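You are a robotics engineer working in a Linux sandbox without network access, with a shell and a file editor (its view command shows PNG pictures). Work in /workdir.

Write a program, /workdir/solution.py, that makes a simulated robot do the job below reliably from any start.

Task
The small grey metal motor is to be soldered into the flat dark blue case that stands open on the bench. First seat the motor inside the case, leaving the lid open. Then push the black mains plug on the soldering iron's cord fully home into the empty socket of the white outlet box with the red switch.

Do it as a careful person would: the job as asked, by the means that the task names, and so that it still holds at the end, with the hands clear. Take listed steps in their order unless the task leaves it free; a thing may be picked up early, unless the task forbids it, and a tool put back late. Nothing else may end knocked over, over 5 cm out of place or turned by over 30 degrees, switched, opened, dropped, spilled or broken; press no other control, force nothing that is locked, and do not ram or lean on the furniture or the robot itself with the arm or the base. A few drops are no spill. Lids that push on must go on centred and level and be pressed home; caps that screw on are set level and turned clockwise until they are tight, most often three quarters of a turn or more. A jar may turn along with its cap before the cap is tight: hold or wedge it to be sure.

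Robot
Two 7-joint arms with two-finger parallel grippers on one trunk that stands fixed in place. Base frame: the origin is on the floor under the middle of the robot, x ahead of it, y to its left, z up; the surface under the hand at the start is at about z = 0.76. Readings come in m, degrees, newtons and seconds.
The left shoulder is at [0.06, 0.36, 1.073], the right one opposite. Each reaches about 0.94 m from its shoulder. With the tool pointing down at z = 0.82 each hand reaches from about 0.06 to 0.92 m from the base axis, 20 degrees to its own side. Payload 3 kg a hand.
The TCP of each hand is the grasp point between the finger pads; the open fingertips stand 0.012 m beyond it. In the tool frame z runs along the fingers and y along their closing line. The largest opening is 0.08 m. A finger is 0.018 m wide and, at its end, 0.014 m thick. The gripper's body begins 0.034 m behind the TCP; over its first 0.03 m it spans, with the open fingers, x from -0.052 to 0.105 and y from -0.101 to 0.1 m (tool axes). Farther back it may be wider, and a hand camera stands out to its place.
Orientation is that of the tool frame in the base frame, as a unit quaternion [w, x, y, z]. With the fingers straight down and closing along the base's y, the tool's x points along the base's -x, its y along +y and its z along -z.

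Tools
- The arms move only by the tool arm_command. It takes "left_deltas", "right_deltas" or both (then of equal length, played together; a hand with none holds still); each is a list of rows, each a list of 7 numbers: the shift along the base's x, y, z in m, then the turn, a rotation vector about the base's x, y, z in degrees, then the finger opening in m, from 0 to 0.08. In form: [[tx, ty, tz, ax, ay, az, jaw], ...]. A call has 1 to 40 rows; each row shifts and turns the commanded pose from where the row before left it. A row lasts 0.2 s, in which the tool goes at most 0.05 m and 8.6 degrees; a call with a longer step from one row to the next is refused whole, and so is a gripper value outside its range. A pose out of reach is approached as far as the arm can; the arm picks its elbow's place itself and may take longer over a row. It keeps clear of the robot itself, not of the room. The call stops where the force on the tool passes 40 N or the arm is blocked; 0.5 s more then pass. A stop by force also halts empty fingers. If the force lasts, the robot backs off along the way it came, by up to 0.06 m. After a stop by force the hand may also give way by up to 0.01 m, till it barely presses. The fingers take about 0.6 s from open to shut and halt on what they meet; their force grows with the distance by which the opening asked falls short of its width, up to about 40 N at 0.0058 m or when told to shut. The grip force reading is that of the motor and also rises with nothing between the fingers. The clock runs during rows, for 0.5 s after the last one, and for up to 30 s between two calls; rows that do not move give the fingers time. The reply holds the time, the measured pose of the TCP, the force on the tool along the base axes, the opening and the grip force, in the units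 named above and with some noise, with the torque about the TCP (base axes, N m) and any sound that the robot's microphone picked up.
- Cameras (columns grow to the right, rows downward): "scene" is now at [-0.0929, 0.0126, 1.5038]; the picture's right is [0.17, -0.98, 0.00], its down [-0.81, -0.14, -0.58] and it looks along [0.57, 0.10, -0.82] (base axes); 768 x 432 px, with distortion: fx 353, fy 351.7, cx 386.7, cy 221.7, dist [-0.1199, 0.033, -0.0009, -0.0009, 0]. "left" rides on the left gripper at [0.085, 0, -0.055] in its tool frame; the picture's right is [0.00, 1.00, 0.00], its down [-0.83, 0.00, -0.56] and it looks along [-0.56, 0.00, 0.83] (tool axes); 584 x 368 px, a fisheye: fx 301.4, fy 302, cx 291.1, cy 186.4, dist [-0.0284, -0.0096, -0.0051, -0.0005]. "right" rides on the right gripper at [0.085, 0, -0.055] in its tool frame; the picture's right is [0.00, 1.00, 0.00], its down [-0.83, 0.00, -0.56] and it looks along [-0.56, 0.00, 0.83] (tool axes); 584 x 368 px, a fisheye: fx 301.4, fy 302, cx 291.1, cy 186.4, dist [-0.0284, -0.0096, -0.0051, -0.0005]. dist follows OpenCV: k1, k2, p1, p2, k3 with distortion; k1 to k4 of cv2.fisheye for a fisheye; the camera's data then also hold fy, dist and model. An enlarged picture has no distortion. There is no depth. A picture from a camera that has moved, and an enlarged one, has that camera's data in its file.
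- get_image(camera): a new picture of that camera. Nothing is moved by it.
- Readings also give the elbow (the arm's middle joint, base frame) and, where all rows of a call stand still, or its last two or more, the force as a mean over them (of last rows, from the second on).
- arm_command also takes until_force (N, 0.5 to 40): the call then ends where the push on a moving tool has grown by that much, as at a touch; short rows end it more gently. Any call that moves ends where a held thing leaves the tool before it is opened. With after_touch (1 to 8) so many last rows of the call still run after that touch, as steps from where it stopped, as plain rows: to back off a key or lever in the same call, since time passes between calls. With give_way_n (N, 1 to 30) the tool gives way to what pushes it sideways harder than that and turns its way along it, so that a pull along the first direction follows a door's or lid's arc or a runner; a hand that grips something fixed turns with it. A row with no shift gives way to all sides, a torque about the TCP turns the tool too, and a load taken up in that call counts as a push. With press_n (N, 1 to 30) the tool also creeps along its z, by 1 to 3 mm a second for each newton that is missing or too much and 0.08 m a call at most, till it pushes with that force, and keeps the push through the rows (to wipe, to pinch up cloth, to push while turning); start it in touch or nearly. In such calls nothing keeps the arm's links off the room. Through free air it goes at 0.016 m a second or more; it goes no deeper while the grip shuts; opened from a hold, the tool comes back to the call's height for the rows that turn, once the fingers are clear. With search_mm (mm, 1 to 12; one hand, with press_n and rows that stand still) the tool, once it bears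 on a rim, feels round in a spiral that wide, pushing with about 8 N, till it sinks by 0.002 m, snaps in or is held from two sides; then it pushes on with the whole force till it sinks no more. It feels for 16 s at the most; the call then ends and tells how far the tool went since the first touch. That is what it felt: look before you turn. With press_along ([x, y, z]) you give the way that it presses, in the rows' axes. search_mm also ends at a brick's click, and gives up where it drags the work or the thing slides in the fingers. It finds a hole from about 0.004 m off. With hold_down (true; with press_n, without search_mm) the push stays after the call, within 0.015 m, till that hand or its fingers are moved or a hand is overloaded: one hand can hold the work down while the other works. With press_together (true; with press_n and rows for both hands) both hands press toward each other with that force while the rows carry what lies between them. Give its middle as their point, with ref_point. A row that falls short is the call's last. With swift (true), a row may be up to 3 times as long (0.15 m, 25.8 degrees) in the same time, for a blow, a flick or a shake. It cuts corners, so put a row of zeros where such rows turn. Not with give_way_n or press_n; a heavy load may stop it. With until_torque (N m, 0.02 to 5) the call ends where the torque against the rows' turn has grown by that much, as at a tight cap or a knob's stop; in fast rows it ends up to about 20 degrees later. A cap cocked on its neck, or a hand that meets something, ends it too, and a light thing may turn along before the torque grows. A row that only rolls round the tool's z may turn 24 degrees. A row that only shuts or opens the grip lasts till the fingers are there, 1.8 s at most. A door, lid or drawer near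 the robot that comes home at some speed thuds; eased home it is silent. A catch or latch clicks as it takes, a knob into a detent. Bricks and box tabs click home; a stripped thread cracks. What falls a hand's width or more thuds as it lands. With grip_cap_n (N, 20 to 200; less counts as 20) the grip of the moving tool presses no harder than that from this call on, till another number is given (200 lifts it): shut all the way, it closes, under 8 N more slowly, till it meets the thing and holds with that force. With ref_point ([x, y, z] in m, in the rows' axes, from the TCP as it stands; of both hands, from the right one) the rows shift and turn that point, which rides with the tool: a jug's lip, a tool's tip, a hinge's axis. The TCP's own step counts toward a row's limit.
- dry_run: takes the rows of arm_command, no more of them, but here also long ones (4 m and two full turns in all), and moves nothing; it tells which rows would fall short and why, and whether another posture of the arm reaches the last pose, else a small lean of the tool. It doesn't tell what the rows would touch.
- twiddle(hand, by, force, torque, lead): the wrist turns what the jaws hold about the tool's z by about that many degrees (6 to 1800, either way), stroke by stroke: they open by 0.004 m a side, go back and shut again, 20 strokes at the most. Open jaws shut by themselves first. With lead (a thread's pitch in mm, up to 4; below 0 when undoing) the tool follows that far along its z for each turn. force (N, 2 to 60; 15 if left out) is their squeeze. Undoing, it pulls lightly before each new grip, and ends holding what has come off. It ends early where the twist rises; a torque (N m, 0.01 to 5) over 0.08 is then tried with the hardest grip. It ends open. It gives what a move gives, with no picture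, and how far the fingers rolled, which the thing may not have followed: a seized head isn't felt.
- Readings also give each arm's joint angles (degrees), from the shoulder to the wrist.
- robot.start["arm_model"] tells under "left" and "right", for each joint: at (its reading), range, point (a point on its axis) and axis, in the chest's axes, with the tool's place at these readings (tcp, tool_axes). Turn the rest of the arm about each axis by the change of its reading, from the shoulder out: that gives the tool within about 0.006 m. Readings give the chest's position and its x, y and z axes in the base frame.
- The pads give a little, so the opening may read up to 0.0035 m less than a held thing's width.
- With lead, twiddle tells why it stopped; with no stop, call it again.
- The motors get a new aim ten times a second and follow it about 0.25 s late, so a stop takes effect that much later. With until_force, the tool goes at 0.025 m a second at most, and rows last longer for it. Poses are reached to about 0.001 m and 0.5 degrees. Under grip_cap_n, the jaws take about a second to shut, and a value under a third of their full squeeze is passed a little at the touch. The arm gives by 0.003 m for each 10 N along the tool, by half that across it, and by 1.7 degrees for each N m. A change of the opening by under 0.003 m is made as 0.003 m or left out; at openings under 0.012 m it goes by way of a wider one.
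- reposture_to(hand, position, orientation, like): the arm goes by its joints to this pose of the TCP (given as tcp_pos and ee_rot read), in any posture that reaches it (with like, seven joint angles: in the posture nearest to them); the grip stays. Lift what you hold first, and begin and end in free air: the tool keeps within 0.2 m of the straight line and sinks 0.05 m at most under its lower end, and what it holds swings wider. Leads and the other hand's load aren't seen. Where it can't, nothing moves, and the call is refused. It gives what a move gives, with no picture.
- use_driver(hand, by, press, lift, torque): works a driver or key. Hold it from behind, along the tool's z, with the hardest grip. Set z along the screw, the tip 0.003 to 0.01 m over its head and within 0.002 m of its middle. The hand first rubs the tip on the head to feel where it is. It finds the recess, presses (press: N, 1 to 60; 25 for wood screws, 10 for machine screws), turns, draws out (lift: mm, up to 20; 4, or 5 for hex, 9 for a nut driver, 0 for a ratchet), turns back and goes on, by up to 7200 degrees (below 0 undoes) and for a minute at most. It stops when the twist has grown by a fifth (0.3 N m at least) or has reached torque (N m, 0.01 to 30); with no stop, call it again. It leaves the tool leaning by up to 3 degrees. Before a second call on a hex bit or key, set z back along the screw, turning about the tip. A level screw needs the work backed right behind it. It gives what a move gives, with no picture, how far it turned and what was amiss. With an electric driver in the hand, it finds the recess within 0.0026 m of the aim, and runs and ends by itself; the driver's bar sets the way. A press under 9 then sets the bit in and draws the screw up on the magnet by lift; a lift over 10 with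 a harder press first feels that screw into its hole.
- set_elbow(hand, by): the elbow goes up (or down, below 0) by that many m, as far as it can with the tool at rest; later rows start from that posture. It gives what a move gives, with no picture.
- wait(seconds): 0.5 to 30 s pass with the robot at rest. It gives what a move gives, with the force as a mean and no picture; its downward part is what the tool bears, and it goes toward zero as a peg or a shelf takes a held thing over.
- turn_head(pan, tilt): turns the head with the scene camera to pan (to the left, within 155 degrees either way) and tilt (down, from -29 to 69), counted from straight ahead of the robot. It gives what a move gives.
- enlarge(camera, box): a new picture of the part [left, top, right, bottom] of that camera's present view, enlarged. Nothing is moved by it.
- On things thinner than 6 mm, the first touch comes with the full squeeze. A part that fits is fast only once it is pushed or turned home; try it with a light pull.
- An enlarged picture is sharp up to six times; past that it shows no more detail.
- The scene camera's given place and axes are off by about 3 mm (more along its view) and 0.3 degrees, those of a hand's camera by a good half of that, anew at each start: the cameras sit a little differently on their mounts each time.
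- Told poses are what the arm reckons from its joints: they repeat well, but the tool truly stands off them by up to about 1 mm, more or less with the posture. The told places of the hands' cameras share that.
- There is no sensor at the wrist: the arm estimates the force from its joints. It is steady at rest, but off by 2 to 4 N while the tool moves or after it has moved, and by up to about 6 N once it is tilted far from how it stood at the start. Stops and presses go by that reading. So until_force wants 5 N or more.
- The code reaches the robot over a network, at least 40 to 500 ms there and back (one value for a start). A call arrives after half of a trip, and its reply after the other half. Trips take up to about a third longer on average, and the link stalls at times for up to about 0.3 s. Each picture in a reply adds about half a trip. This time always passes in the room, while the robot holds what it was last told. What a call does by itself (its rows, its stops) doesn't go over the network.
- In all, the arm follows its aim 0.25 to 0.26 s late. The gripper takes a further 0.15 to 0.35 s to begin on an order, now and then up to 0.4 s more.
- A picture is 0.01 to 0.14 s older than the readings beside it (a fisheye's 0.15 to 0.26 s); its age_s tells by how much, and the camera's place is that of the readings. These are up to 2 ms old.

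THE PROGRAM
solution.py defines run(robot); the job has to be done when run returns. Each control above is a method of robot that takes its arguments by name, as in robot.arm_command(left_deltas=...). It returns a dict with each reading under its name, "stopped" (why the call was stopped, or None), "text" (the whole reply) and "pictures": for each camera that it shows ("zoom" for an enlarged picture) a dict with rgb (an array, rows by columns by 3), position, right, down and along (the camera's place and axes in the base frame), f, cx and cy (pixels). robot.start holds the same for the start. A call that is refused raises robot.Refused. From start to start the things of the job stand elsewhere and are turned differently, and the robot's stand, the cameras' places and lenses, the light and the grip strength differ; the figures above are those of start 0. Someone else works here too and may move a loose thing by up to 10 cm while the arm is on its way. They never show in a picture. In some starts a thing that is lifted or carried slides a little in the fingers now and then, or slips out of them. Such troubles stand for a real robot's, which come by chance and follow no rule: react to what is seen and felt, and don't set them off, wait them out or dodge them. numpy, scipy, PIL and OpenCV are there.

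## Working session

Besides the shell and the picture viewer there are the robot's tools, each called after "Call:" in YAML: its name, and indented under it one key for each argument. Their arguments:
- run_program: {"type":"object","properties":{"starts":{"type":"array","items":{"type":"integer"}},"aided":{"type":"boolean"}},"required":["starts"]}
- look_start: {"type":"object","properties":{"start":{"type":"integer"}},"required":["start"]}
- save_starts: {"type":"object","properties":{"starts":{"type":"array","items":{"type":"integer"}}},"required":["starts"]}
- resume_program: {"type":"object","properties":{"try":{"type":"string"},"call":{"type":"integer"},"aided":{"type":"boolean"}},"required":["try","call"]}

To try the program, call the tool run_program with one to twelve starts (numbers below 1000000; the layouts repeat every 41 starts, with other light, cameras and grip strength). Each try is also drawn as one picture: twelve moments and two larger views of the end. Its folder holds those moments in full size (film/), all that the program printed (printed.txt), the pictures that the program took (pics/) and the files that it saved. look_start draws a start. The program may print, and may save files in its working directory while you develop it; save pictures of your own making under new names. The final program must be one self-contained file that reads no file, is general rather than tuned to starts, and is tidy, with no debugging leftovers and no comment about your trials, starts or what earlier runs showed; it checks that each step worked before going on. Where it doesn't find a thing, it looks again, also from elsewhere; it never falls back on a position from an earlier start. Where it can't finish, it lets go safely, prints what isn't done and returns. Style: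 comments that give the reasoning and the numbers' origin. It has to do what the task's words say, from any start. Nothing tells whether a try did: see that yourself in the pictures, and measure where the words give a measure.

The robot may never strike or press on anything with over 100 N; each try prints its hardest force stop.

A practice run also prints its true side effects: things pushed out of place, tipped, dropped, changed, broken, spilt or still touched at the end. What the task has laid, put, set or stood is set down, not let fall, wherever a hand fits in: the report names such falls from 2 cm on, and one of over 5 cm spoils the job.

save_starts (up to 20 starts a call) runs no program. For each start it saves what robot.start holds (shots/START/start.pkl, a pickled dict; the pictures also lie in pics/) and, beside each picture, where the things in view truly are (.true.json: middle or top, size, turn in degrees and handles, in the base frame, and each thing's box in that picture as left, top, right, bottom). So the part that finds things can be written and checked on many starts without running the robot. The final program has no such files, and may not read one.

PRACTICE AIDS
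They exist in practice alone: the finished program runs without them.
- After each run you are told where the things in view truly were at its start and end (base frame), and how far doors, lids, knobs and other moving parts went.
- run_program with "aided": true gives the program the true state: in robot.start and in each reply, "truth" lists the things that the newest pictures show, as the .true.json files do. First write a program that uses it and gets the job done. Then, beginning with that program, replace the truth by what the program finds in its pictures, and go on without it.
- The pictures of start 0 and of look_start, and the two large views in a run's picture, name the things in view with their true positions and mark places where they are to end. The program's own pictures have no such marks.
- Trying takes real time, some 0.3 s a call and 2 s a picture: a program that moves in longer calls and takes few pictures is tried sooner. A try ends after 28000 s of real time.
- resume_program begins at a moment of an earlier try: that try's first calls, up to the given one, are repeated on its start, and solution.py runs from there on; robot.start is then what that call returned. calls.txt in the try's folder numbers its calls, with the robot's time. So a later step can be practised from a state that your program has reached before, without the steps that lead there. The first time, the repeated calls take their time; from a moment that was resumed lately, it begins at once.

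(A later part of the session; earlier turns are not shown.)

```bash
cd /workdir && cat src/c_rig.py src/d_scene.py
```

```text
# --------------------------------------------------------------- the robot

class Rig:
    """The robot's controls in terms of poses and routes."""

    def __init__(self, robot):
        self.robot = robot
        self.now = robot.start
        chest = np.array(robot.start["chest position"])
        self.models = {h: ArmModel(robot.start["arm_model"][h], chest, side) for h, side in SIDE.items()}
        self.heading = {h: 180.0 * side for h, side in SIDE.items()}
        self.jaw = dict.fromkeys(SIDE, 0.08)
        self.aim = {h: self.pose(h) for h in SIDE}       # the commanded poses
        self.snapped = False

    def call(self, control, **arguments):
        try:
            reply = getattr(self.robot, control)(**arguments)
        except self.robot.Refused as refusal:
            raise Setback(f"{control} was refused: {refusal}") from None
        if "left_tcp_pos" in reply:
            self.now = reply
        self.snapped |= "snap" in reply["text"]
        return reply

    def pose(self, hand):
        """The measured pose, its heading counted on through whole turns."""
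        w, x, y, z = self.now[hand + "_ee_rot"]
        axes = Rot.from_quat([x, y, z, w]).as_matrix()
        pose = pose_of(self.now[hand + "_tcp_pos"] + PAD * axes[:, 2], axes)
        pose[3] = self.heading[hand] + wrap(pose[3] - self.heading[hand])
        return pose

    def joints(self, hand):
        return np.array(self.now[hand + "_joint angles"])

    def load(self, hand):
        """The force on the tool and the torque about the TCP, as two rows."""
        return np.array([self.now[hand + "_contact_force"], self.now[hand + "_moment"]])

    def gap(self, hand):
        return self.now[hand + "_finger_gap"]

    def rows(self, hand, poses):
        axes = tool_axes(poses)
        turns = np.degrees(Rot.from_matrix(axes[1:] @ axes[:-1].swapaxes(1, 2)).as_rotvec())
        return np.c_[np.diff(tool_point(poses), axis=0), turns, np.full(len(turns), self.jaw[hand])].tolist()

    def move(self, hand, route, speed=0.2, touch=None):
        """Follow the route from the measured pose, which also takes out what
        the last move fell short. With touch (N), stop at a contact and say so."""
        route = [self.pose(hand), *route]
        poses = np.r_[[route[0]], sample(route, 0.2 * speed, min(7.0, 60 * speed))]
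        for first in range(0, len(poses) - 1, 40):
            part = poses[first:first + 41]
            limit = {"until_force": touch} if touch else {}
            reply = self.call("arm_command", **{hand + "_deltas": self.rows(hand, part)}, **limit)
            self.heading[hand] = (part[:, 3].min() + part[:, 3].max()) / 2
            reached = self.pose(hand)
            self.heading[hand], self.aim[hand] = reached[3], reached
            if touch and "as much as was asked" in (reply["stopped"] or ""):
                return True
            if reply["stopped"]:
                raise Setback(reply["stopped"])
            if np.linalg.norm((reached - part[-1]) * [1, 1, 1, 0.003, 0.003, 0.003]) > 0.02:
                raise Setback("the hand fell short of its goal")
        return False

    def settle(self, hand, pose):
        """Go to the pose, and correct until it is met within half a millimetre."""
        for _ in range(3):
            self.move(hand, [pose, pose], speed=0.04)
            if np.linalg.norm((self.pose(hand) - pose)[:3]) < 0.0005:
                break

    def nudge(self, hand, change):
        """Change the commanded pose slowly, in contact, and wait for the force."""
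        goal = self.aim[hand] + change
        poses = np.r_[[self.aim[hand]], sample([self.aim[hand], goal], 0.003, 1.0), [goal, goal]]
        reply = self.call("arm_command", **{hand + "_deltas": self.rows(hand, poses)})
        self.aim[hand] = self.pose(hand) if reply["stopped"] else goal

    def unload(self, hand):
        """Take the commanded pose back to where the hand is. A hand that lets
        go while it presses would leap onto what lies under it."""
        for _ in range(3):
            give = self.pose(hand) - self.aim[hand]
            if np.linalg.norm(give[:3]) < 0.0015:
                break
            self.nudge(hand, give)

    def grip(self, hand, opening, force=200):
        self.jaw[hand] = opening
        self.call("arm_command", **{hand + "_deltas": [[0] * 6 + [opening]]}, grip_cap_n=force)
        return self.gap(hand)

    def swing(self, hand, pose):
        """Go to a pose by the joints, which also unwinds the arm."""
        x, y, z, w = Rot.from_matrix(tool_axes(pose)).as_quat()
        self.call("reposture_to", hand=hand, position=tool_point(pose).tolist(), orientation=[w, x, y, z],
                  like=self.models[hand].posture(pose).tolist())
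        self.heading[hand], self.aim[hand] = pose[3], pose

    def can_follow(self, hand, route):
        """The robot's own word on a route; it also knows where its body is."""
        route = [self.pose(hand), *route]
        poses = np.r_[[route[0]], sample(route, 0.3, 45)]
        reply = self.call("dry_run", **{hand + "_deltas": self.rows(hand, poses)[:40]})
        return "would fall short" not in reply["text"]

    def picture(self, camera):
        return self.call("get_image", camera=camera)["pictures"][camera]


# --------------------------------------------------------------- the scene

# How the plug sits in the hand: its pins' tips in the tool frame, from the
# pads, and the hand's pitch at which the pins point straight down.
Held = namedtuple("Held", "tips pitch")

# How far off a first guess may be, and how much of a thing's outline must
# show. True fits match by 0.65 to 0.95, others by under 0.5; only the motor
# in the case is fainter, as it mirrors the blue.
SPREAD = {"case": np.array([0.03, 0.03, 20, 10]),
          "motor": np.array([0.01, 0.01, 0.01, 40, 0.01, 6]),
          "plug": np.array([0.01, 0.01, 0.01, 30, 12, 12])}
SURE_MATCH, GOOD_MATCH, FAINT_MATCH = 0.72, 0.5, 0.3
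# The ways to lie, as (roll, tilt): on the pins, leaning, on each face.
POSTURES = {"motor": [(0, 0), (0, 90)],
            "plug": [(0, 0), (0, -50), (0, 30), (0, -90), (90, 0), (-90, 0), (180, 0)]}


def grid(low, high, step, z):
    xs, ys = (np.arange(a, b, step) for a, b in zip(low, high))
    return np.stack(np.meshgrid(xs, ys, [z], indexing="ij"), -1)[:, :, 0]


def peaks(score, spots, count):
    tops = (score == ndimage.maximum_filter(score, 9)) & (score > 0)
    return spots[tops][np.argsort(-score[tops])[:count]]


def mat_tint(picture):
    """The mat's redness and blueness: it is the bright part of the bench."""
    spots = grid((0.3, -0.3), (0.9, 0.3), 0.005, BENCH)
    colours = np.array([sample_image(picture, image, spots) for image in log_colours(picture["rgb"])])
    return np.median(colours[1:, colours[0] > np.nanpercentile(colours[0], 65)], axis=1)


def find_holes(shot, near, reach):
    """The socket (x, y, z, yaw) and the spacing that its two holes seem to have,
    or None. On a map of the plate they are round dark spots 5.4 mm wide."""
    cell = 0.00025
    spots = grid(near[:2] - reach, near[:2] + reach, cell, PLATE_TOP)
    light = np.nan_to_num(shot.at(shot.light, spots), nan=9)
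    dark = ndimage.grey_closing(light, round(0.009 / cell) | 1) - light > 0.5
    _, _, boxes, middles = cv2.connectedComponentsWithStats(dark.astype(np.uint8))
    sides, filled = boxes[:, 2:4] * cell, boxes[:, 4] / boxes[:, 2:4].prod(1)
    holes = spots[0, 0, :2] + cell * middles[((sides > 0.0035) & (sides < 0.009)).all(1) & (filled > 0.6), ::-1]
    for a, b in itertools.permutations(holes, 2):
        if b[1] > a[1] and abs(np.linalg.norm(b - a) - PIN_SPACING) < 0.002:
            return np.r_[(a + b) / 2, PLATE_TOP, bearing(b - a) - 90], np.linalg.norm(b - a)
    return None


class Scene:
    """What the cameras tell of the bench."""

    def __init__(self, rig):
        self.rig, self.tints, self.close_shots = rig, {}, {}
        self.expected = {}      # where the motor and the plug were last seen or put
        self.doubted = []       # places where one of them seemed to be, to no avail
        self.head = self.head_error = None
        self.socket = self.case = self.motor = self.plug = None
        self.cord = self.clutter = np.zeros((0, 3))

    # ---- taking pictures

    def shot(self, camera, picture, target):
        """The task puts a hand's camera some 2 mm off, and the head's 3 mm and
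        0.3 degrees. That turn is taken out as soon as it is known."""
        if camera == "scene" and self.head_error is not None:
            picture = dict(picture, **{axis: self.head_error @ picture[axis] for axis in ("right", "down", "along")})
        if camera not in self.tints:
            self.tints[camera] = mat_tint(picture)
        poses = {hand: self.rig.pose(hand) for hand in SIDE}
        hands = [(tool_point(pose), tool_axes(pose), hand_boxes(self.rig.gap(hand))) for hand, pose in poses.items()]
        return Shot(camera, picture, self.tints[camera], target, hands, 0.004 if camera == "scene" else 0.002)

    def look(self, camera, target):
        return self.shot(camera, self.rig.picture(camera), target)

    def enlarge(self, shot, target, radius):
        """What lies round the target, enlarged; the shot itself if it isn't in it."""
        size, middle = np.array(shot.light.shape[::-1]) - 1, project(shot.picture, target)
        if not ((middle > 0) & (middle < size)).all():
            return shot
        half = np.minimum(max(40, shot.picture["f"] * radius / np.linalg.norm(target - shot.eye)), size / 2)
        middle = np.clip(middle, half, size - half)
        box = np.r_[middle - half, middle + half].astype(int).tolist()
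        return self.shot(shot.camera, self.rig.call("enlarge", camera=shot.camera, box=box)["pictures"]["zoom"], target)

    # ---- what is known to stand on the bench

    def at_outlet(self, place):
        """A point given from the middle of the socket's face, x away from the robot."""
        return self.socket[:3] + np.array(place) @ turn("z", self.socket[3]).T

    def in_case(self, points):
        local = (points[..., :2] - self.case[:2]) @ turn("z", self.case[2])[:2, :2]
        return (np.abs(local) < CASE[:2] / 2).all(-1)

    def floor(self, points):
        """The height of what lies under the points; at the socket, of the holes' ends."""
        off = np.abs(points[..., :2] - self.socket[:2]).max(-1)
        return np.where(off < PLATE_HALF, PLATE_TOP - PIN_LENGTH * (off < 0.006), BENCH + CASE_FLOOR * self.in_case(points))

    def blocks(self, thing):
        """What may hide a thing; the things are found in this order."""
        blocks = [block(self.at_outlet(OUTLET_MIDDLE), turn("z", self.socket[3]), OUTLET),
                  block(self.at_outlet(UP * -0.008), turn("z", self.socket[3]), np.array([0.08, 0.08, 0.01]))]
        if thing == "case":
            return blocks
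        case, axes = self.case, turn("z", self.case[2])
        blocks.append(block(on_lid(case, np.zeros(3)), axes @ turn("y", -case[3]), LID))
        for outward in np.r_[np.eye(3)[:2], -np.eye(3)[:2]]:
            blocks.append(block(on_case(case, (outward + UP) * CASE / 2), axes, CASE * (outward == 0)))
        for name, size in (("plug", PLUG), ("motor", MOTOR)):
            if thing == name:
                break
            if (pose := getattr(self, name)) is not None:
                blocks.append(block(pose[:3], thing_axes(pose), size))
        return blocks

    def obstacles(self, *extras, lid=True):
        """Points on the case, on the outlet, and on the extras that are named."""
        points = [wall_skin(self.case), self.at_outlet(box_skin(OUTLET, 0.01) + OUTLET_MIDDLE)]
        points += [lid_skin(self.case)] * lid
        for name in extras:
            thing = getattr(self, name)
            if name in ("cord", "clutter"):
                points.append(thing)
            elif thing is not None:
                points.append(thing[:3] + box_skin(PLUG if name == "plug" else MOTOR) @ thing_axes(thing).T)
        return np.concatenate(points)

    # ---- finding things

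    def find_socket(self):
        """The red switch is red with white round it; the holes lie next to it."""
        spots = grid((0.5, -0.6), (1.15, 0.6), 0.003, PLATE_TOP)
        for pan in (0, -20, 20):
            self.rig.call("turn_head", pan=pan, tilt=46)
            whole = self.look("scene", np.array([0.85, 0, PLATE_TOP]))
            white = (np.abs(whole.cool - 0.27) < 0.15) & (whole.light > np.median(whole.light))
            red, white = (np.nan_to_num(whole.at(image * 1.0, spots)) for image in (whole.red > 0.5, white))
            for switch in peaks(ndimage.gaussian_filter(red, 1.5) * ndimage.gaussian_filter(white, 6), spots, 4):
                found = find_holes(self.enlarge(whole, switch, 0.08), switch, SWITCH_OFFSET + 0.03)
                if found and abs(np.linalg.norm(found[0][:3] - switch) - SWITCH_OFFSET) < 0.015:
                    self.socket, self.head = found[0], whole.eye
                    return
        raise Setback("the outlet isn't to be seen")

    def align_head(self, shots):
        """The hands' cameras place the socket better than the head's, which tells
        how that one is turned."""
        found = [find_holes(self.enlarge(shot, self.socket[:3], 0.05), self.socket, 0.035) for shot in shots]
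        if any(found):
            before, self.socket = self.socket, np.mean([holes[0] for holes in found if holes], axis=0)
            sights = unit(np.array([before, self.socket])[:, :3] - self.head)
            self.head_error = Rot.from_rotvec(np.cross(*sights)).as_matrix()

    def likely_places(self, thing, shots):
        """Where the shots agree on a blot of the thing's colour and size."""
        radius, height = {"case": (0.045, 0.012), "plug": (0.018, 0.026), "motor": (0.011, 0.012)}[thing]
        spots = grid((0.25, -0.45), (self.socket[0] + 0.08, 0.45), 0.003, BENCH)
        spots[..., 2] = height + (BENCH if thing == "case" else self.floor(spots))
        total, views = np.zeros((2, *spots.shape[:2]))
        for shot in shots:
            values = shot.at((shot.cool > 0.5) * 1.0 if thing == "case" else shot.looks[thing], spots)
            seen = np.isfinite(values) & ~shot.hidden(spots, self.blocks(thing))
            total, views = total + np.where(seen, values, 0), views + seen
        inner, outer = (ndimage.gaussian_filter(total / (views + 0.5), share * radius / 0.003) for share in (0.55, 1.3))
        return peaks(inner - outer, spots, 2 if thing == "case" else 8)

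    def starts(self, thing, place):
        """Poses to try at a place: each posture at rest there, turned all round."""
        if thing == "case":
            return [np.r_[place[:2], yaw, lid] for lid in (LID_OPEN, 50) for yaw in range(0, 360, 20)]
        poses = np.array([np.r_[place[:2], 0, yaw, posture] for posture in POSTURES[thing] for yaw in range(0, 360, 45)])
        poses[:, 2] = self.floor(place) - np.concatenate(convex_parts(thing, poses), 1)[..., 2].min(1)
        return poses

    def refit(self, thing, pose, shots, windows):
        floor = None if thing == "case" else self.floor(pose)
        return fit(thing, pose, SPREAD[thing], shots, self.blocks(thing), windows, floor)

    def best_fit(self, thing, starts, shots, windows):
        rough = sorted((self.refit(thing, start, shots, windows) for start in starts), key=Fit.worth)
        return max((self.refit(thing, found.pose, shots, FINE) for found in rough[-5:]), key=Fit.worth)

    def merit(self, thing, found):
        """Above 0 if enough of the outline is in view, and enough of that matches.
        In a single view many a dark thing would pass, so more is asked of it."""
        needed = GOOD_MATCH if found.views > 1 else SURE_MATCH
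        if thing == "motor" and self.in_case(found.pose):
            needed = FAINT_MATCH
        doubts = sum(np.linalg.norm((found.pose[:3] - place)[:2]) < 0.03 for place in self.doubted if thing != "case")
        return min(found.match - needed, 10 * (found.seen - 0.06)) * 0.3 ** doubts

    def guesses(self, thing, wide):
        """Places to look at, each with the merit that ends the search there."""
        if thing in self.expected:
            yield self.expected[thing], 0.05
        rough = [max((self.refit(thing, start, wide, COARSE) for start in self.starts(thing, place)[:3]), key=Fit.worth)
                 for place in self.likely_places(thing, wide)]
        for found in sorted(rough, key=lambda found: -self.merit(thing, found))[:4]:
            yield found.pose[:3], 0.2

    def find(self, thing, whole, wide):
        """The motor's or the plug's pose from enlarged shots of the guesses, or None."""
        best, pose = 0, None
        for guess, enough in self.guesses(thing, wide):
            close = [self.enlarge(shot, guess, 0.06) for shot in whole]
            found = self.best_fit(thing, self.starts(thing, guess), close, COARSE)
            if self.merit(thing, found) > best:
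                best, pose, self.close_shots[thing] = self.merit(thing, found), found.pose, close
            if best > enough:
                break
        if pose is not None:
            self.expected[thing] = pose[:3]
        return pose

    def survey(self, plug_wanted):
        """Place everything from the head's and both hands' cameras. Returns the
        name of a thing that is needed and wasn't found, or None."""
        middle = np.array([self.socket[0] - 0.3, self.socket[1], BENCH])
        whole = [self.look(hand, middle) for hand in SIDE]
        if self.case is None and self.head_error is None:
            self.align_head(whole)
        whole.append(self.look("scene", middle))
        wide = [*whole[:2], self.enlarge(whole[2], middle, 0.33)]
        starts = [start for place in self.likely_places("case", wide) for start in self.starts("case", place)]
        found = self.best_fit("case", starts, wide, BROAD + COARSE)
        if self.merit("case", found) < 0:
            return "case"
        self.case = found.pose
        self.plug = self.find("plug", whole, wide)
        self.motor = self.find("motor", whole, wide)
        self.map_the_rest(wide)
        return "motor" if self.motor is None else "plug" if plug_wanted and self.plug is None else None

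    def carve(self, cells, shots, marks, slack):
        """Which cells two shots see marked and none sees clear, give or take the
        slack. Where a known thing is in the line of sight, a shot has no say."""
        known = self.blocks("rest") + [block(on_case(self.case, np.zeros(3)), turn("z", self.case[2]), CASE)]
        values = np.array([shot.at(ndimage.maximum_filter(marked * 1.0, round(2 * slack * shot.looseness / shot.pixel) | 1), cells)
                           for shot, marked in zip(shots, marks)])
        taken = (values > 0.5).sum(0) >= 2
        values = np.where([shot.hidden(2 * cells[taken] - shot.eye, known) for shot in shots], np.nan, values[:, taken])
        taken[taken] = ((values > 0.5).sum(0) >= 2) & ~(values <= 0.5).any(0)
        return taken

    def map_the_rest(self, shots):
        """Clutter is what isn't bench-coloured, stands on the bench and is 15 mm
        wide or more. The cord is what is dark and grey, and lies apart from that."""
        cells = np.stack([grid((0.3, -0.45), (self.socket[0] + 0.2, 0.45), 0.005, BENCH + z)
                          for z in np.arange(0.003, 0.13, 0.007)], 2)
        solid = self.carve(cells, shots, [(s.cool > 0.24) | (np.abs(s.red - 0.1) > 0.27) | (s.shade > 0.9) for s in shots], 0.5)
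        solid = np.logical_and.accumulate(ndimage.binary_opening(solid, np.ones((3, 3, 1))), axis=2)
        self.clutter = cells[solid & ~ndimage.binary_erosion(solid) & (np.indices(solid.shape).sum(0) % 2 == 0)]
        dark = self.carve(cells[:, :, :6], shots, [(s.looks["plug"] > 0.22) & (s.shade > 0.35) for s in shots], 1.2)
        self.cord = cells[:, :, :6][dark & ~ndimage.binary_dilation(solid[:, :, :1], np.ones((7, 7, 1)))]

    # ---- looking again

    def confirm(self, hand, *things):
        """Raise a setback if the hand's camera shows that a thing has been moved."""
        shot = self.look(hand, self.rig.pose(hand)[:3] - UP * 0.03)
        for thing in things:
            known = getattr(self, thing)
            found = self.refit(thing, known, [shot], COARSE)
            shift = np.concatenate(convex_parts(thing, np.array([known, found.pose])), 1)
            shift = np.linalg.norm(shift[1] - shift[0], axis=1).mean()
            if found.seen > (0.15 if thing == "case" else 0.04) and (found.match < FAINT_MATCH or shift > 0.008):
                raise Setback(f"the {thing} isn't where it was")

    def look_closely(self, hand, thing):
        """Add a close shot from the hand to those that the thing was placed by."""
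        known = getattr(self, thing)
        shot = self.enlarge(self.look(hand, known[:3]), known[:3], 0.05)
        found = self.refit(thing, known, [shot], COARSE)
        needed = FAINT_MATCH if self.in_case(known) else GOOD_MATCH
        if found.seen > 0.04 and (found.match < needed or np.linalg.norm((found.pose - known)[:2]) > 0.008):
            self.doubted.append(known[:3])
            raise Setback(f"the {thing} isn't where it was")
        self.close_shots[thing].append(shot)
        starts = [known, known + [0, 0, 0, 180, 0, 0]] if thing == "motor" else [known]
        setattr(self, thing, self.best_fit(thing, starts, self.close_shots[thing], COARSE).pose)

    def plug_at_hand(self, hand, starts):
        """The plug's pose as this hand's camera sees it; the other hand's camera,
        from the side, adds the tilt."""
        middle = starts[0][:3]
        shots = [self.enlarge(self.look(camera, middle), middle, 0.05) for camera in (hand, other(hand))]
        shots[0].looseness, shots[1].looseness = 0.0001, 0.004
        spread, blocks = np.array([0.008, 0.003, 0.008, 2, 2, 15]), self.blocks("plug")
        found = max((fit("plug", start, spread, shots, blocks, COARSE + FINE) for start in starts), key=Fit.worth)
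        if found.match < FAINT_MATCH:
            raise Setback("the plug isn't to be seen at the fingers")
        return found.pose

    def held_plug(self, hand):
        """How the plug sits in the hand."""
        pose = self.rig.pose(hand)
        middle = pose[:3] + tool_axes(pose) @ [0.008, 0, 0.004]
        plug = self.plug_at_hand(hand, [np.r_[middle, pose[3], 0, tilt] for tilt in range(-20, 76, 10)])
        pins = thing_axes(plug) @ TIPS
        tilt = np.degrees(np.arctan2(pins @ level(pose[3]), -pins[2]))
        return Held(tool_axes(pose).T @ (plug[:3] + pins - pose[:3]), pose[4] - tilt)

    def place_socket(self, hand):
        """Place the socket anew, in depth too, by the camera that sees the plug in
        the fingers: that camera's own error then drops out. False if it can't."""
        shot = self.enlarge(self.look(hand, self.socket[:3]), self.socket[:3], 0.03)
        if holes := find_holes(shot, self.socket, 0.02):
            self.socket = np.r_[shot.eye + (holes[0][:3] - shot.eye) * PIN_SPACING / holes[1], holes[0][3]]
        return holes is not None

    def plug_standing(self, depth):
        return np.r_[self.at_outlet(-TIPS - UP * depth), self.socket[3], 0, 0]

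    def plug_depth(self, hand):
        """How deep the pins are in the socket."""
        starts = [self.plug_standing(depth) for depth in (0.005, 0.011, 0.017)]
        return self.plug_standing(0)[2] - self.plug_at_hand(hand, starts)[2]

    # ---- what follows from it

    def motor_in_case(self):
        """Lying on the floor, its middle is 15 mm over the bench; on the rim, 22 or more."""
        return self.in_case(self.motor) and self.motor[2] < BENCH + 0.0205

    def plug_in_socket(self):
        return self.plug is not None and np.abs(self.plug - self.plug_standing(PIN_LENGTH))[:3].max() < 0.007

    def cord_bearing(self, pose):
        """The pose's bearing from the case, counted on along the cord. That comes
        from the left, and reaches the right either in front of the case or behind."""
        angle, offsets = bearing(pose[:2] - self.case[:2]), self.cord[:, :2] - self.case[:2]
        near = bearing(offsets[np.linalg.norm(offsets, axis=1) < 0.17])
        in_front = (np.abs(near) > 150).sum() > max(8, (np.abs(near) < 30).sum())
        return angle + 360 * (angle < -135 or (angle < 0 and in_front))
```

```bash
cd /workdir && cat src/e_job.py; sed -n 1,330p src/f_steps.py
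```

```text
# ---------------------------------------------------------------- planning

# A leg is a route, the boxes that travel along it, and the room it must have.
# A plan's first leg leads over the thing, its second down to it and up again.
# One that only moves the thing aside tells how it ends: (heading, pitch).
Leg = namedtuple("Leg", "route boxes least")
Plan = namedtuple("Plan", "cost hand opening legs grasp aside", defaults=[None])
OutletWay = namedtuple("OutletWay", "waiting arc before route")
CLOSE, CLEAR = 0.002, 0.010     # least room next to a thing, and on the way
HOVER = BENCH + 0.15            # the fingertips then pass 4 cm over the lid
CARRY = BENCH + 0.13            # lower, as a thing may slip out
MOTOR_PITCHES = (-30, -20, -10, 0, 15, 30, 45)
MOTOR_AHEAD = 0.004             # pads off the motor's middle: more room at the lid
MOTOR_LOAD = np.array([[(-0.022, 0.022), (-0.012, 0.012), (-0.010, 0.020)]])
PLUG_LOAD = np.array([[(-0.035, 0.035), (-0.018, 0.018), (-0.015, 0.040)]])


def windings(pose, hand):
    """The pose with each count of whole turns that the wrist might manage."""
    for turns in range(-2, 3):
        heading = wrap(pose[3]) + 360 * turns
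        if -110 < heading * SIDE[hand] < 310:
            yield np.r_[pose[:3], heading, pose[4:]]


def apart(pose, goal):
    """How far two poses differ, 5 degrees counting as 0.01 m."""
    return np.linalg.norm((pose - goal) * [1, 1, 1, 0.002, 0.002, 0.002])


def tightness(room):
    """The cost of passing close by: nothing from 15 mm on, 1 at a touch."""
    return max(0.0, 1 - room / 0.015)


def way_out(pose, boxes, obstacles, case):
    """The best of a few ways out of a grasp: its room, and two shifts from the
    pose. The first keeps the thing between the fingers until they are past it.
    Leaning away from the lid is preferred near it, as that keeps the cord off it."""
    lid, (_, across, along) = lid_skin(case), tool_axes(pose).T
    away = pose[:3] - lid[np.linalg.norm(lid - pose[:3], axis=1).argmin()]
    ways = [UP, -along, unit(UP + 0.45 * unit(away * [1, 1, 0]))]
    if np.linalg.norm(away) < 0.08:
        ways.reverse()
    choices = []
    for rank, way in enumerate(ways):
        free = 0.03 * unit(way - (way @ across) * across)
        shifts = [0 * free, free / 2, free, free + 0.02 * way, free + 0.04 * way, free + 0.06 * way]
        room = min(hand_room(shifted(pose, shift), boxes, obstacles) for shift in shifts)
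        choices.append((min(room, 0.015) - 0.001 * rank, room, free, shifts[-1]))
    return max(choices, key=lambda choice: choice[0])[1:]


def pad_lift(pitch):
    """How high the pads' middle must be for the lowest corner of the 18 mm
    pads to stay 3 mm over what the thing lies on."""
    angle = np.radians(abs(pitch))
    return 0.009 * (np.cos(angle) + np.sin(angle)) + 0.003


def held_as(tips, pitch):
    """The hold on an upright plug whose tips lie there from the pads."""
    return Held(pitched(pitch).T @ tips, pitch)


def swung(held, pitch):
    """The hold after the plug has swung between the pads to that pitch."""
    return Held(turn("y", held.pitch - pitch) @ held.tips, pitch)


# ----------------------------------------------------------------- the job

class Job:
    def __init__(self, robot):
        self.rig = Rig(robot)
        self.seen = Scene(self.rig)
        self.failed_grasps = []
        self.middle = 0.0       # the y about which the work lies
        self.carried = None     # the boxes round what a hand holds in the air
        self.motor_laid = self.plug_pushed = False

    # ---- getting about

    def transit(self, hand, goal):
        """A route over everything on the bench. The hand turns with the fingers
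        straight down, where it reaches equally far at every heading."""
        model, start = self.rig.models[hand], self.rig.pose(hand)
        if apart(goal, start) < 0.08 and start[2] > HOVER - 0.01:
            return list(np.linspace(start, goal, 5))
        over = [model.drawn_in(upright(raised(end, HOVER + 0.03))) for end in (start, goal)]
        return [start, raised(start, HOVER), *over, goal]

    def go(self, hand, goal):
        """Take the empty hand to a pose in free air; by its joints if a straight
        way is out of the wrist's range."""
        if apart(self.rig.pose(hand), goal) < 0.01:
            return
        self.rig.jaw[hand] = 0.08
        route = self.transit(hand, goal)
        if self.rig.can_follow(hand, route[1:]):
            self.rig.move(hand, route[1:] + [goal], speed=0.24)
        else:
            self.rig.move(hand, [self.rig.models[hand].drawn_in(raised(route[0], HOVER + 0.1))])
            self.rig.swing(hand, goal)

    def inner_first(self, hands):
        """The hand that is further across moves first, as it may block the other."""
        return sorted(hands, key=lambda hand: SIDE[hand] * (self.rig.pose(hand)[1] - self.middle))

    def rest(self, *hands):
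        """Out of the other arm's way and out of the head's view."""
        for hand in self.inner_first(hands):
            self.go(hand, np.array([0.36, 0.56 * SIDE[hand], 1.08, 115 * SIDE[hand], -20, 0]))

    def survey(self):
        """Look at the bench from the head and from both sides. What isn't found
        is looked for again from further forward and from further back."""
        if self.seen.socket is None:
            self.rest(*SIDE)
            self.seen.find_socket()
        x, self.middle = self.seen.socket[:2]
        for back, aside in ((0.28, 0.21), (0.17, 0.17), (0.44, 0.24)):
            for hand in self.inner_first(SIDE):
                pose = np.array([x - back, self.middle + aside * SIDE[hand], 1.05, 90 * SIDE[hand], 0, 0])
                self.go(hand, self.rig.models[hand].drawn_in(pose))
            missing = self.seen.survey(plug_wanted=self.motor_laid)
            if not missing:
                return
        raise Setback(f"the {missing} isn't to be seen")

    def withdraw(self, hand):
        """Let go, opening only so far as to be free, and leave the bench."""
        rig = self.rig
        rig.unload(hand)
        if rig.jaw[hand] == 0:
            rig.grip(hand, rig.gap(hand) + 0.013)
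        self.carried = None
        pose, model = rig.pose(hand), rig.models[hand]
        if pose[2] < CARRY - 0.005:
            _, free, out = way_out(pose, hand_boxes(rig.jaw[hand]), self.seen.obstacles(), self.seen.case)
            if model.overreach(shifted(pose, out)) > 0:
                free, out = UP * 0.03, UP * 0.09
            free, out = shifted(pose, free), shifted(pose, out)
            rig.move(hand, [free, out, model.drawn_in(raised(out, HOVER))], speed=0.08)

    def free_spots(self, hand, heading, pitch, boxes, obstacles):
        """Hand poses on the bench, with their cost. Best is a near one where the
        hand has room, and the thing room to topple and be taken again. Each is
        also offered with half the turn, for a wrist that can't do more."""
        pose, steps = self.rig.pose(hand), np.arange(-0.21, 0.22, 0.03)
        for dx, dy, share in itertools.product(steps, steps, (1, 0.5)):
            spot = np.r_[pose[:2] + [dx, dy], BENCH + 0.01, pose[3] + share * (heading - pose[3]), share * pitch, 0]
            if 0.33 < spot[0] < self.seen.socket[0] - 0.1 and self.rig.models[hand].overreach(spot) < -0.02:
                room = min(hand_room(raised(spot, BENCH + z), boxes, obstacles) for z in (0.025, 0.06, 0.1))
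                around = np.linalg.norm(obstacles[:, :2] - spot[:2], axis=1).min()
                yield 5 * np.hypot(dx, dy) - 200 * min(room, CLEAR) - 20 * min(around, 0.09) - 2 * share, spot

    def set_down(self, hand, heading, pitch):
        """Lower what the hand holds onto a free spot; failing that, straight down."""
        rig, pose, model = self.rig, self.rig.pose(hand), self.rig.models[hand]
        boxes = np.r_[hand_boxes(0.05), self.carried]
        obstacles = self.seen.obstacles("clutter", "cord", *self.seen.expected)
        spots = list(self.free_spots(hand, heading, pitch, boxes, obstacles))
        for least in (CLOSE, OUT_OF_REACH):
            plans = []
            for cost, spot in spots:
                over = [model.drawn_in(raised(end, CARRY)) for end in (pose, upright((pose + spot) / 2), spot)]
                legs = [Leg([pose, shifted(pose, UP * 0.02), over[0]], boxes, OUT_OF_REACH),
                        Leg([*over, raised(spot, BENCH + 0.06)], boxes, least)]
                plans.append(Plan(cost, hand, 0.0, legs, None))
            if plan := self.choose(plans, obstacles):
                rig.move(hand, [pose for leg in plan.legs for pose in leg.route[1:]], speed=0.1)
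                break
        rig.move(hand, [shifted(rig.pose(hand), UP * (BENCH + 0.01 - rig.pose(hand)[2]))], speed=0.02, touch=6)
        self.withdraw(hand)

    def let_go(self):
        """Leave nothing in the hands, and the hands in free air."""
        for hand in SIDE:
            if self.rig.jaw[hand] == 0:
                self.rig.nudge(hand, np.zeros(6))       # fingers that lost hold shut meanwhile
                if self.carried is not None and self.rig.gap(hand) > 0.012:
                    self.rig.unload(hand)
                    self.set_down(hand, *self.rig.pose(hand)[3:5])
        for hand in SIDE:
            self.withdraw(hand)

    # ---- choosing a grasp

    def choose(self, plans, obstacles):
        """The cheapest plan that the model and the robot can both follow."""
        plans, passed = sorted(plans, key=lambda plan: plan.cost)[:600], []
        while plans or passed:
            if passed and (not plans or passed[0].cost <= plans[0].cost + 0.15):
                plan = passed.pop(0)
                if self.rig.can_follow(plan.hand, [pose for leg in plan.legs for pose in leg.route[1:]]):
                    return plan
                continue
            hand = plans[0].hand
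            batch = [plan for plan in plans if plan.hand == hand][:20]
            plans = [plan for plan in plans if not any(plan is taken for taken in batch)]
            passed = sorted(passed + self.rehearse(batch, obstacles), key=lambda plan: plan.cost)
        return None

    def rehearse(self, batch, obstacles):
        """Those of one hand's plans that pass on the model, at their full cost."""
        hand = batch[0].hand
        joints = self.rig.joints(hand)
        for i in range(len(batch[0].legs)):
            legs = [plan.legs[i] for plan in batch]
            joints, rooms = try_routes(self.rig.models[hand], joints, [leg.route for leg in legs],
                                       [leg.boxes for leg in legs], obstacles)
            fits = rooms > legs[0].least
            batch = [plan._replace(cost=plan.cost + 0.3 * tightness(room - legs[0].least))
                     for plan, room, fit in zip(batch, rooms, fits) if fit]
            joints = joints[fits]
            if not batch:
                break
        return batch

    def pick_plans(self, hand, grasp, cost, openings, obstacles):
        """Plans up to the lift for one grasp: over to it, and down and up."""
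        for opening in openings:
            boxes = hand_boxes(opening)
            if self.rig.models[hand].overreach(grasp) > 0 or hand_room(grasp, boxes, obstacles) < CLOSE:
                continue
            room, free, out = way_out(grasp, boxes, obstacles, self.seen.case)
            if room < CLOSE:
                continue
            extra = tightness(room) + 15 * (openings[0] - opening)
            extra += sum(0.5 for failed in self.failed_grasps if np.abs(wrap(failed - grasp)[3:5]).max() < 8)
            for wound in windings(grasp, hand):
                near, back = shifted(wound, free), shifted(wound, out)
                there = self.transit(hand, raised(back, HOVER))
                legs = [Leg(there, hand_boxes(0.08), CLEAR),
                        Leg([there[-1], back, near, wound, near, back], boxes, CLOSE)]
                yield Plan(cost + extra + 0.3 * min(apart(there[0], there[-1]), 0.4), hand, opening, legs, wound)

    def fetch(self, thing, make_plan, width, load):
        """Go over the thing, plan anew from a close look, and take it; it may be
        moved until the last moment. Returns the plan with the rest of the way."""
        rig, looked_with = self.rig, None
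        self.rest(*SIDE)
        for _ in range(5):
            plan = make_plan()
            if plan is None:
                self.seen.doubted.append(self.seen.expected[thing])
                raise Setback(f"found no way to take the {thing}")
            hand, (hover, back, near) = plan.hand, plan.legs[1].route[:3]
            if hand == looked_with and apart(rig.pose(hand), hover) < 0.05:
                break
            self.rest(other(hand))
            rig.jaw[hand] = 0.08
            rig.move(hand, plan.legs[0].route[1:] + [hover], speed=0.24)
            self.seen.look_closely(hand, thing)
            looked_with = hand
        else:
            raise Setback(f"no way to take the {thing} holds up to a close look")
        rig.jaw[hand] = plan.opening
        rig.move(hand, [hover, hover, back, back], speed=0.12)
        rig.move(hand, [near, near], speed=0.08)
        self.seen.confirm(hand, thing, "case")
        self.failed_grasps.append(plan.grasp)       # until it is known to hold
        if rig.move(hand, [plan.grasp], speed=0.025, touch=10) and (rig.pose(hand) - plan.grasp)[2] > 0.004:
            raise Setback(f"the fingers met something above the {thing}")
        if not width[0] < rig.grip(hand, 0.0) < width[1]:
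            raise Setback(f"the fingers didn't close on the {thing} as they should")
        self.failed_grasps.pop()
        self.carried = load
        del self.seen.expected[thing]
        rig.move(hand, [near, back], speed=0.08)
        return plan

    # ---- the motor

    def motor_places(self, obstacles):
        """Hand poses that lay the motor down near the middle of the case, as
        (cost, pose, the two shifts out). The hand is far wider than the case, so
        its long side must run along the lid, and it leans away from it."""
        places, boxes = [], hand_boxes(0.036)
        for heading, pitch, x in itertools.product((0, -25, 25, 180, 155, 205), MOTOR_PITCHES, (0.002, 0.008, 0.013)):
            spot = on_case(self.seen.case, np.array([x, 0, CASE_FLOOR + pad_lift(pitch)]) + MOTOR_AHEAD * level(heading))
            pose = np.r_[spot, self.seen.case[2] + heading, pitch, 0]
            if hand_room(pose, boxes, obstacles) > 0.004:
                room, free, out = way_out(pose, boxes, obstacles, self.seen.case)
                if room > 0.004:
                    places.append((1.5 * tightness(room) + 15 * x + 0.1 * (heading % 180 != 0), pose, free, out))
        return places

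    def motor_carries(self, plan, places):
        """The plan, carried on to each of the places."""
        model, boxes, start = self.rig.models[plan.hand], hand_boxes(0.036), plan.legs[1].route[-1]
        for cost, place, free, out in places:
            # A motor that is let go askew drops at one end: 4 mm at 15 degrees.
            askew = abs(place[4] - plan.grasp[4])
            if askew > 16 or model.overreach(place) > 0:
                continue
            for wound in windings(shifted(place, UP * 0.012 * np.sin(np.radians(askew))), plan.hand):
                above, lifted = raised(shifted(wound, out), CARRY), raised(start, CARRY)
                turned = np.r_[lifted[:3], wound[3], 0, 0]
                way = [start, lifted, model.drawn_in(upright(lifted)), model.drawn_in((turned + above) / 2), above]
                legs = [Leg(way, np.r_[boxes, MOTOR_LOAD], CLEAR),
                        Leg([above, shifted(wound, out), shifted(wound, free), wound], boxes, CLOSE)]
                yield plan._replace(cost=plan.cost + cost + 0.02 * askew + 0.001 * abs(wound[3] - start[3]),
                                    legs=plan.legs + legs)

    def motor_plan(self):
        """Across the motor's body if there is room, else by its ends. The plug
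        and the cord come to no harm if brushed, so they are given up last. If no
        grasp suits the case, the motor is first moved to a freer place."""
        motor = self.seen.motor
        for soft in (("clutter", "plug", "cord"), ("clutter", "plug"), ("plug",), ()):
            obstacles, picks = self.seen.obstacles(*soft), []
            for hand, aside, pitch in itertools.product(SIDE, (0, 180, 90, 270), MOTOR_PITCHES):
                by_ends = aside % 180 != 0
                spot = motor[:3] + UP * (pad_lift(pitch) - MOTOR_RADIUS)
                spot += level(motor[3]) * MOTOR_SHAFT / 2 if by_ends else level(motor[3] + aside) * MOTOR_AHEAD
                cost = 0.3 + 0.9 * by_ends + 0.004 * abs(pitch) - 0.5 * SIDE[hand] * motor[1]
                picks += self.pick_plans(hand, np.r_[spot, motor[3] + aside, pitch, 0], cost,
                                         (0.046,) if by_ends else (0.04, 0.03), obstacles)
            places = self.motor_places(obstacles)
            plan = self.choose([plan for pick in picks for plan in self.motor_carries(pick, places)], obstacles)
            if plan:
                return plan
        return self.choose([pick._replace(aside=pick.grasp[3:5]) for pick in picks], obstacles)

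    def seat_motor(self):
        rig = self.rig
        # One that fell into the case is laid anew, but counts if it can't be taken.
        self.motor_laid = self.seen.motor_in_case() and self.motor_plan() is None
        if self.motor_laid:
            return None
        plan = self.fetch("motor", self.motor_plan, (0.017, 0.036), MOTOR_LOAD)
        if plan.aside is not None:
            return self.set_down(plan.hand, *plan.aside)
        hand, (_, out, near, place) = plan.hand, plan.legs[3].route
        for route, speed in ((plan.legs[2].route[1:], 0.15), ([out, (out + near) / 2], 0.08), ([near], 0.08)):
            rig.move(hand, route + route[-1:], speed)
            self.seen.confirm(hand, "case")
        # Aimed 2 mm into the floor, so that the motor is surely down. Resting
        # on the case's rim, it would stop 12 mm short.
        rig.move(hand, [shifted(place, UP * -0.002)], speed=0.02, touch=6)
        if rig.gap(hand) < 0.015 or (rig.pose(hand) - place)[2] > 0.01:
            raise Setback("the motor didn't come down on the case's floor")
        rig.grip(hand, rig.gap(hand) + 0.012)
        self.carried, self.motor_laid = None, True
        self.seen.expected["motor"] = place[:3] - MOTOR_AHEAD * level(place[3])
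        rig.move(hand, [near, out, raised(out, HOVER)], speed=0.08)

    # ---- the way of the plug

    def pose_for(self, held, tips, tilt=0.0):
        """The hand pose that brings the pins' tips to a place at the outlet, the
        plug being tilted by so much (pins forward)."""
        pose = np.r_[0, 0, 0, self.seen.socket[3], held.pitch + tilt, 0]
        pose[:3] = self.seen.at_outlet(tips) - tool_axes(pose) @ held.tips
        return pose

    def least_pitch(self, hand, held, slack=0.0):
        """The least pitch at which the hand, swung about the pads, would reach
        the plug in the socket. Past 56 degrees the reach grows no more."""
        seated = self.pose_for(held, (0, 0, -PIN_LENGTH))
        pitches = [pitch for pitch in range(10, 57)
                   if self.rig.models[hand].overreach(np.r_[seated[:4], pitch, 0]) < slack]
        return min(pitches, default=None)

    def swing_arc(self, held, wanted, y):
        """The poses that swing the plug between the pads by pushing its pins
        against the plate's front edge: an arc about the tips, which stay 9 mm
        under the plate's top. It goes 25 degrees at most before the next look."""
        pitch = np.clip(held.pitch + 35, wanted - 14, wanted - 4)
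        first = pitch - held.pitch
        last = max(first - 25, pitch - wanted) - 3      # pads and arm give by 3 degrees
        edge = np.array([-PLATE_HALF - PIN_RADIUS, y, -0.009])
        return [self.pose_for(held, edge - [0.005, 0, 0], first)] + [
            self.pose_for(swung(held, pitch - tilt), edge + [0.0005, 0, 0], tilt) for tilt in np.linspace(first, last, 4)]

    def outlet_way(self, hand, joints, held, wanted):
        """The poses at the outlet: waiting where the hand's camera looks down on
        the holes, swinging the plug to the wanted pitch, and coming in low over
        the plate, whose edge then holds the cord back. They are shifted aside or
        up if the lid is in the way; None if that isn't enough."""
        ready, ways = swung(held, wanted), []
        for y, x, z, before in ((0, -0.068, 0.045, (-0.05, 0, 0.004)), (0.028, -0.068, 0.045, (-0.045, 0.025, 0.004)),
                                (-0.028, -0.068, 0.045, (-0.045, -0.025, 0.004)), (0, -0.06, 0.08, (-0.01, 0, 0.025))):
            waiting = np.r_[self.seen.at_outlet([x, y, z]), self.seen.socket[3], wanted, 0]
            arc, last = [waiting] * 5, waiting
            if held.pitch < wanted:
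                arc, last = self.swing_arc(held, wanted, y), self.swing_arc(swung(held, wanted - 8), wanted, y)[0]
            inward = [self.pose_for(ready, tips) for tips in (before, (0, 0, 0.004), (0, 0, -0.011))]
            ways.append(OutletWay(waiting, arc, inward[0], [waiting, arc[0], last, waiting, *inward]))
        rooms = try_routes(self.rig.models[hand], joints, [way.route for way in ways],
                           [hand_boxes(PLUG[1])] * len(ways), lid_skin(self.seen.case))[1]
        return ways[np.argmax(np.minimum(rooms, 0.012))] if rooms.max() > 0 else None

    def plug_carries(self, plan, ending):
        """The plan, carried on to the socket. The plug goes round the case the
        way its cord came, so that the cord isn't drawn across the lid."""
        model, case, boxes = self.rig.models[plan.hand], self.seen.case, hand_boxes(PLUG[1])
        start, waiting = plan.legs[1].route[-1], ending.waiting
```

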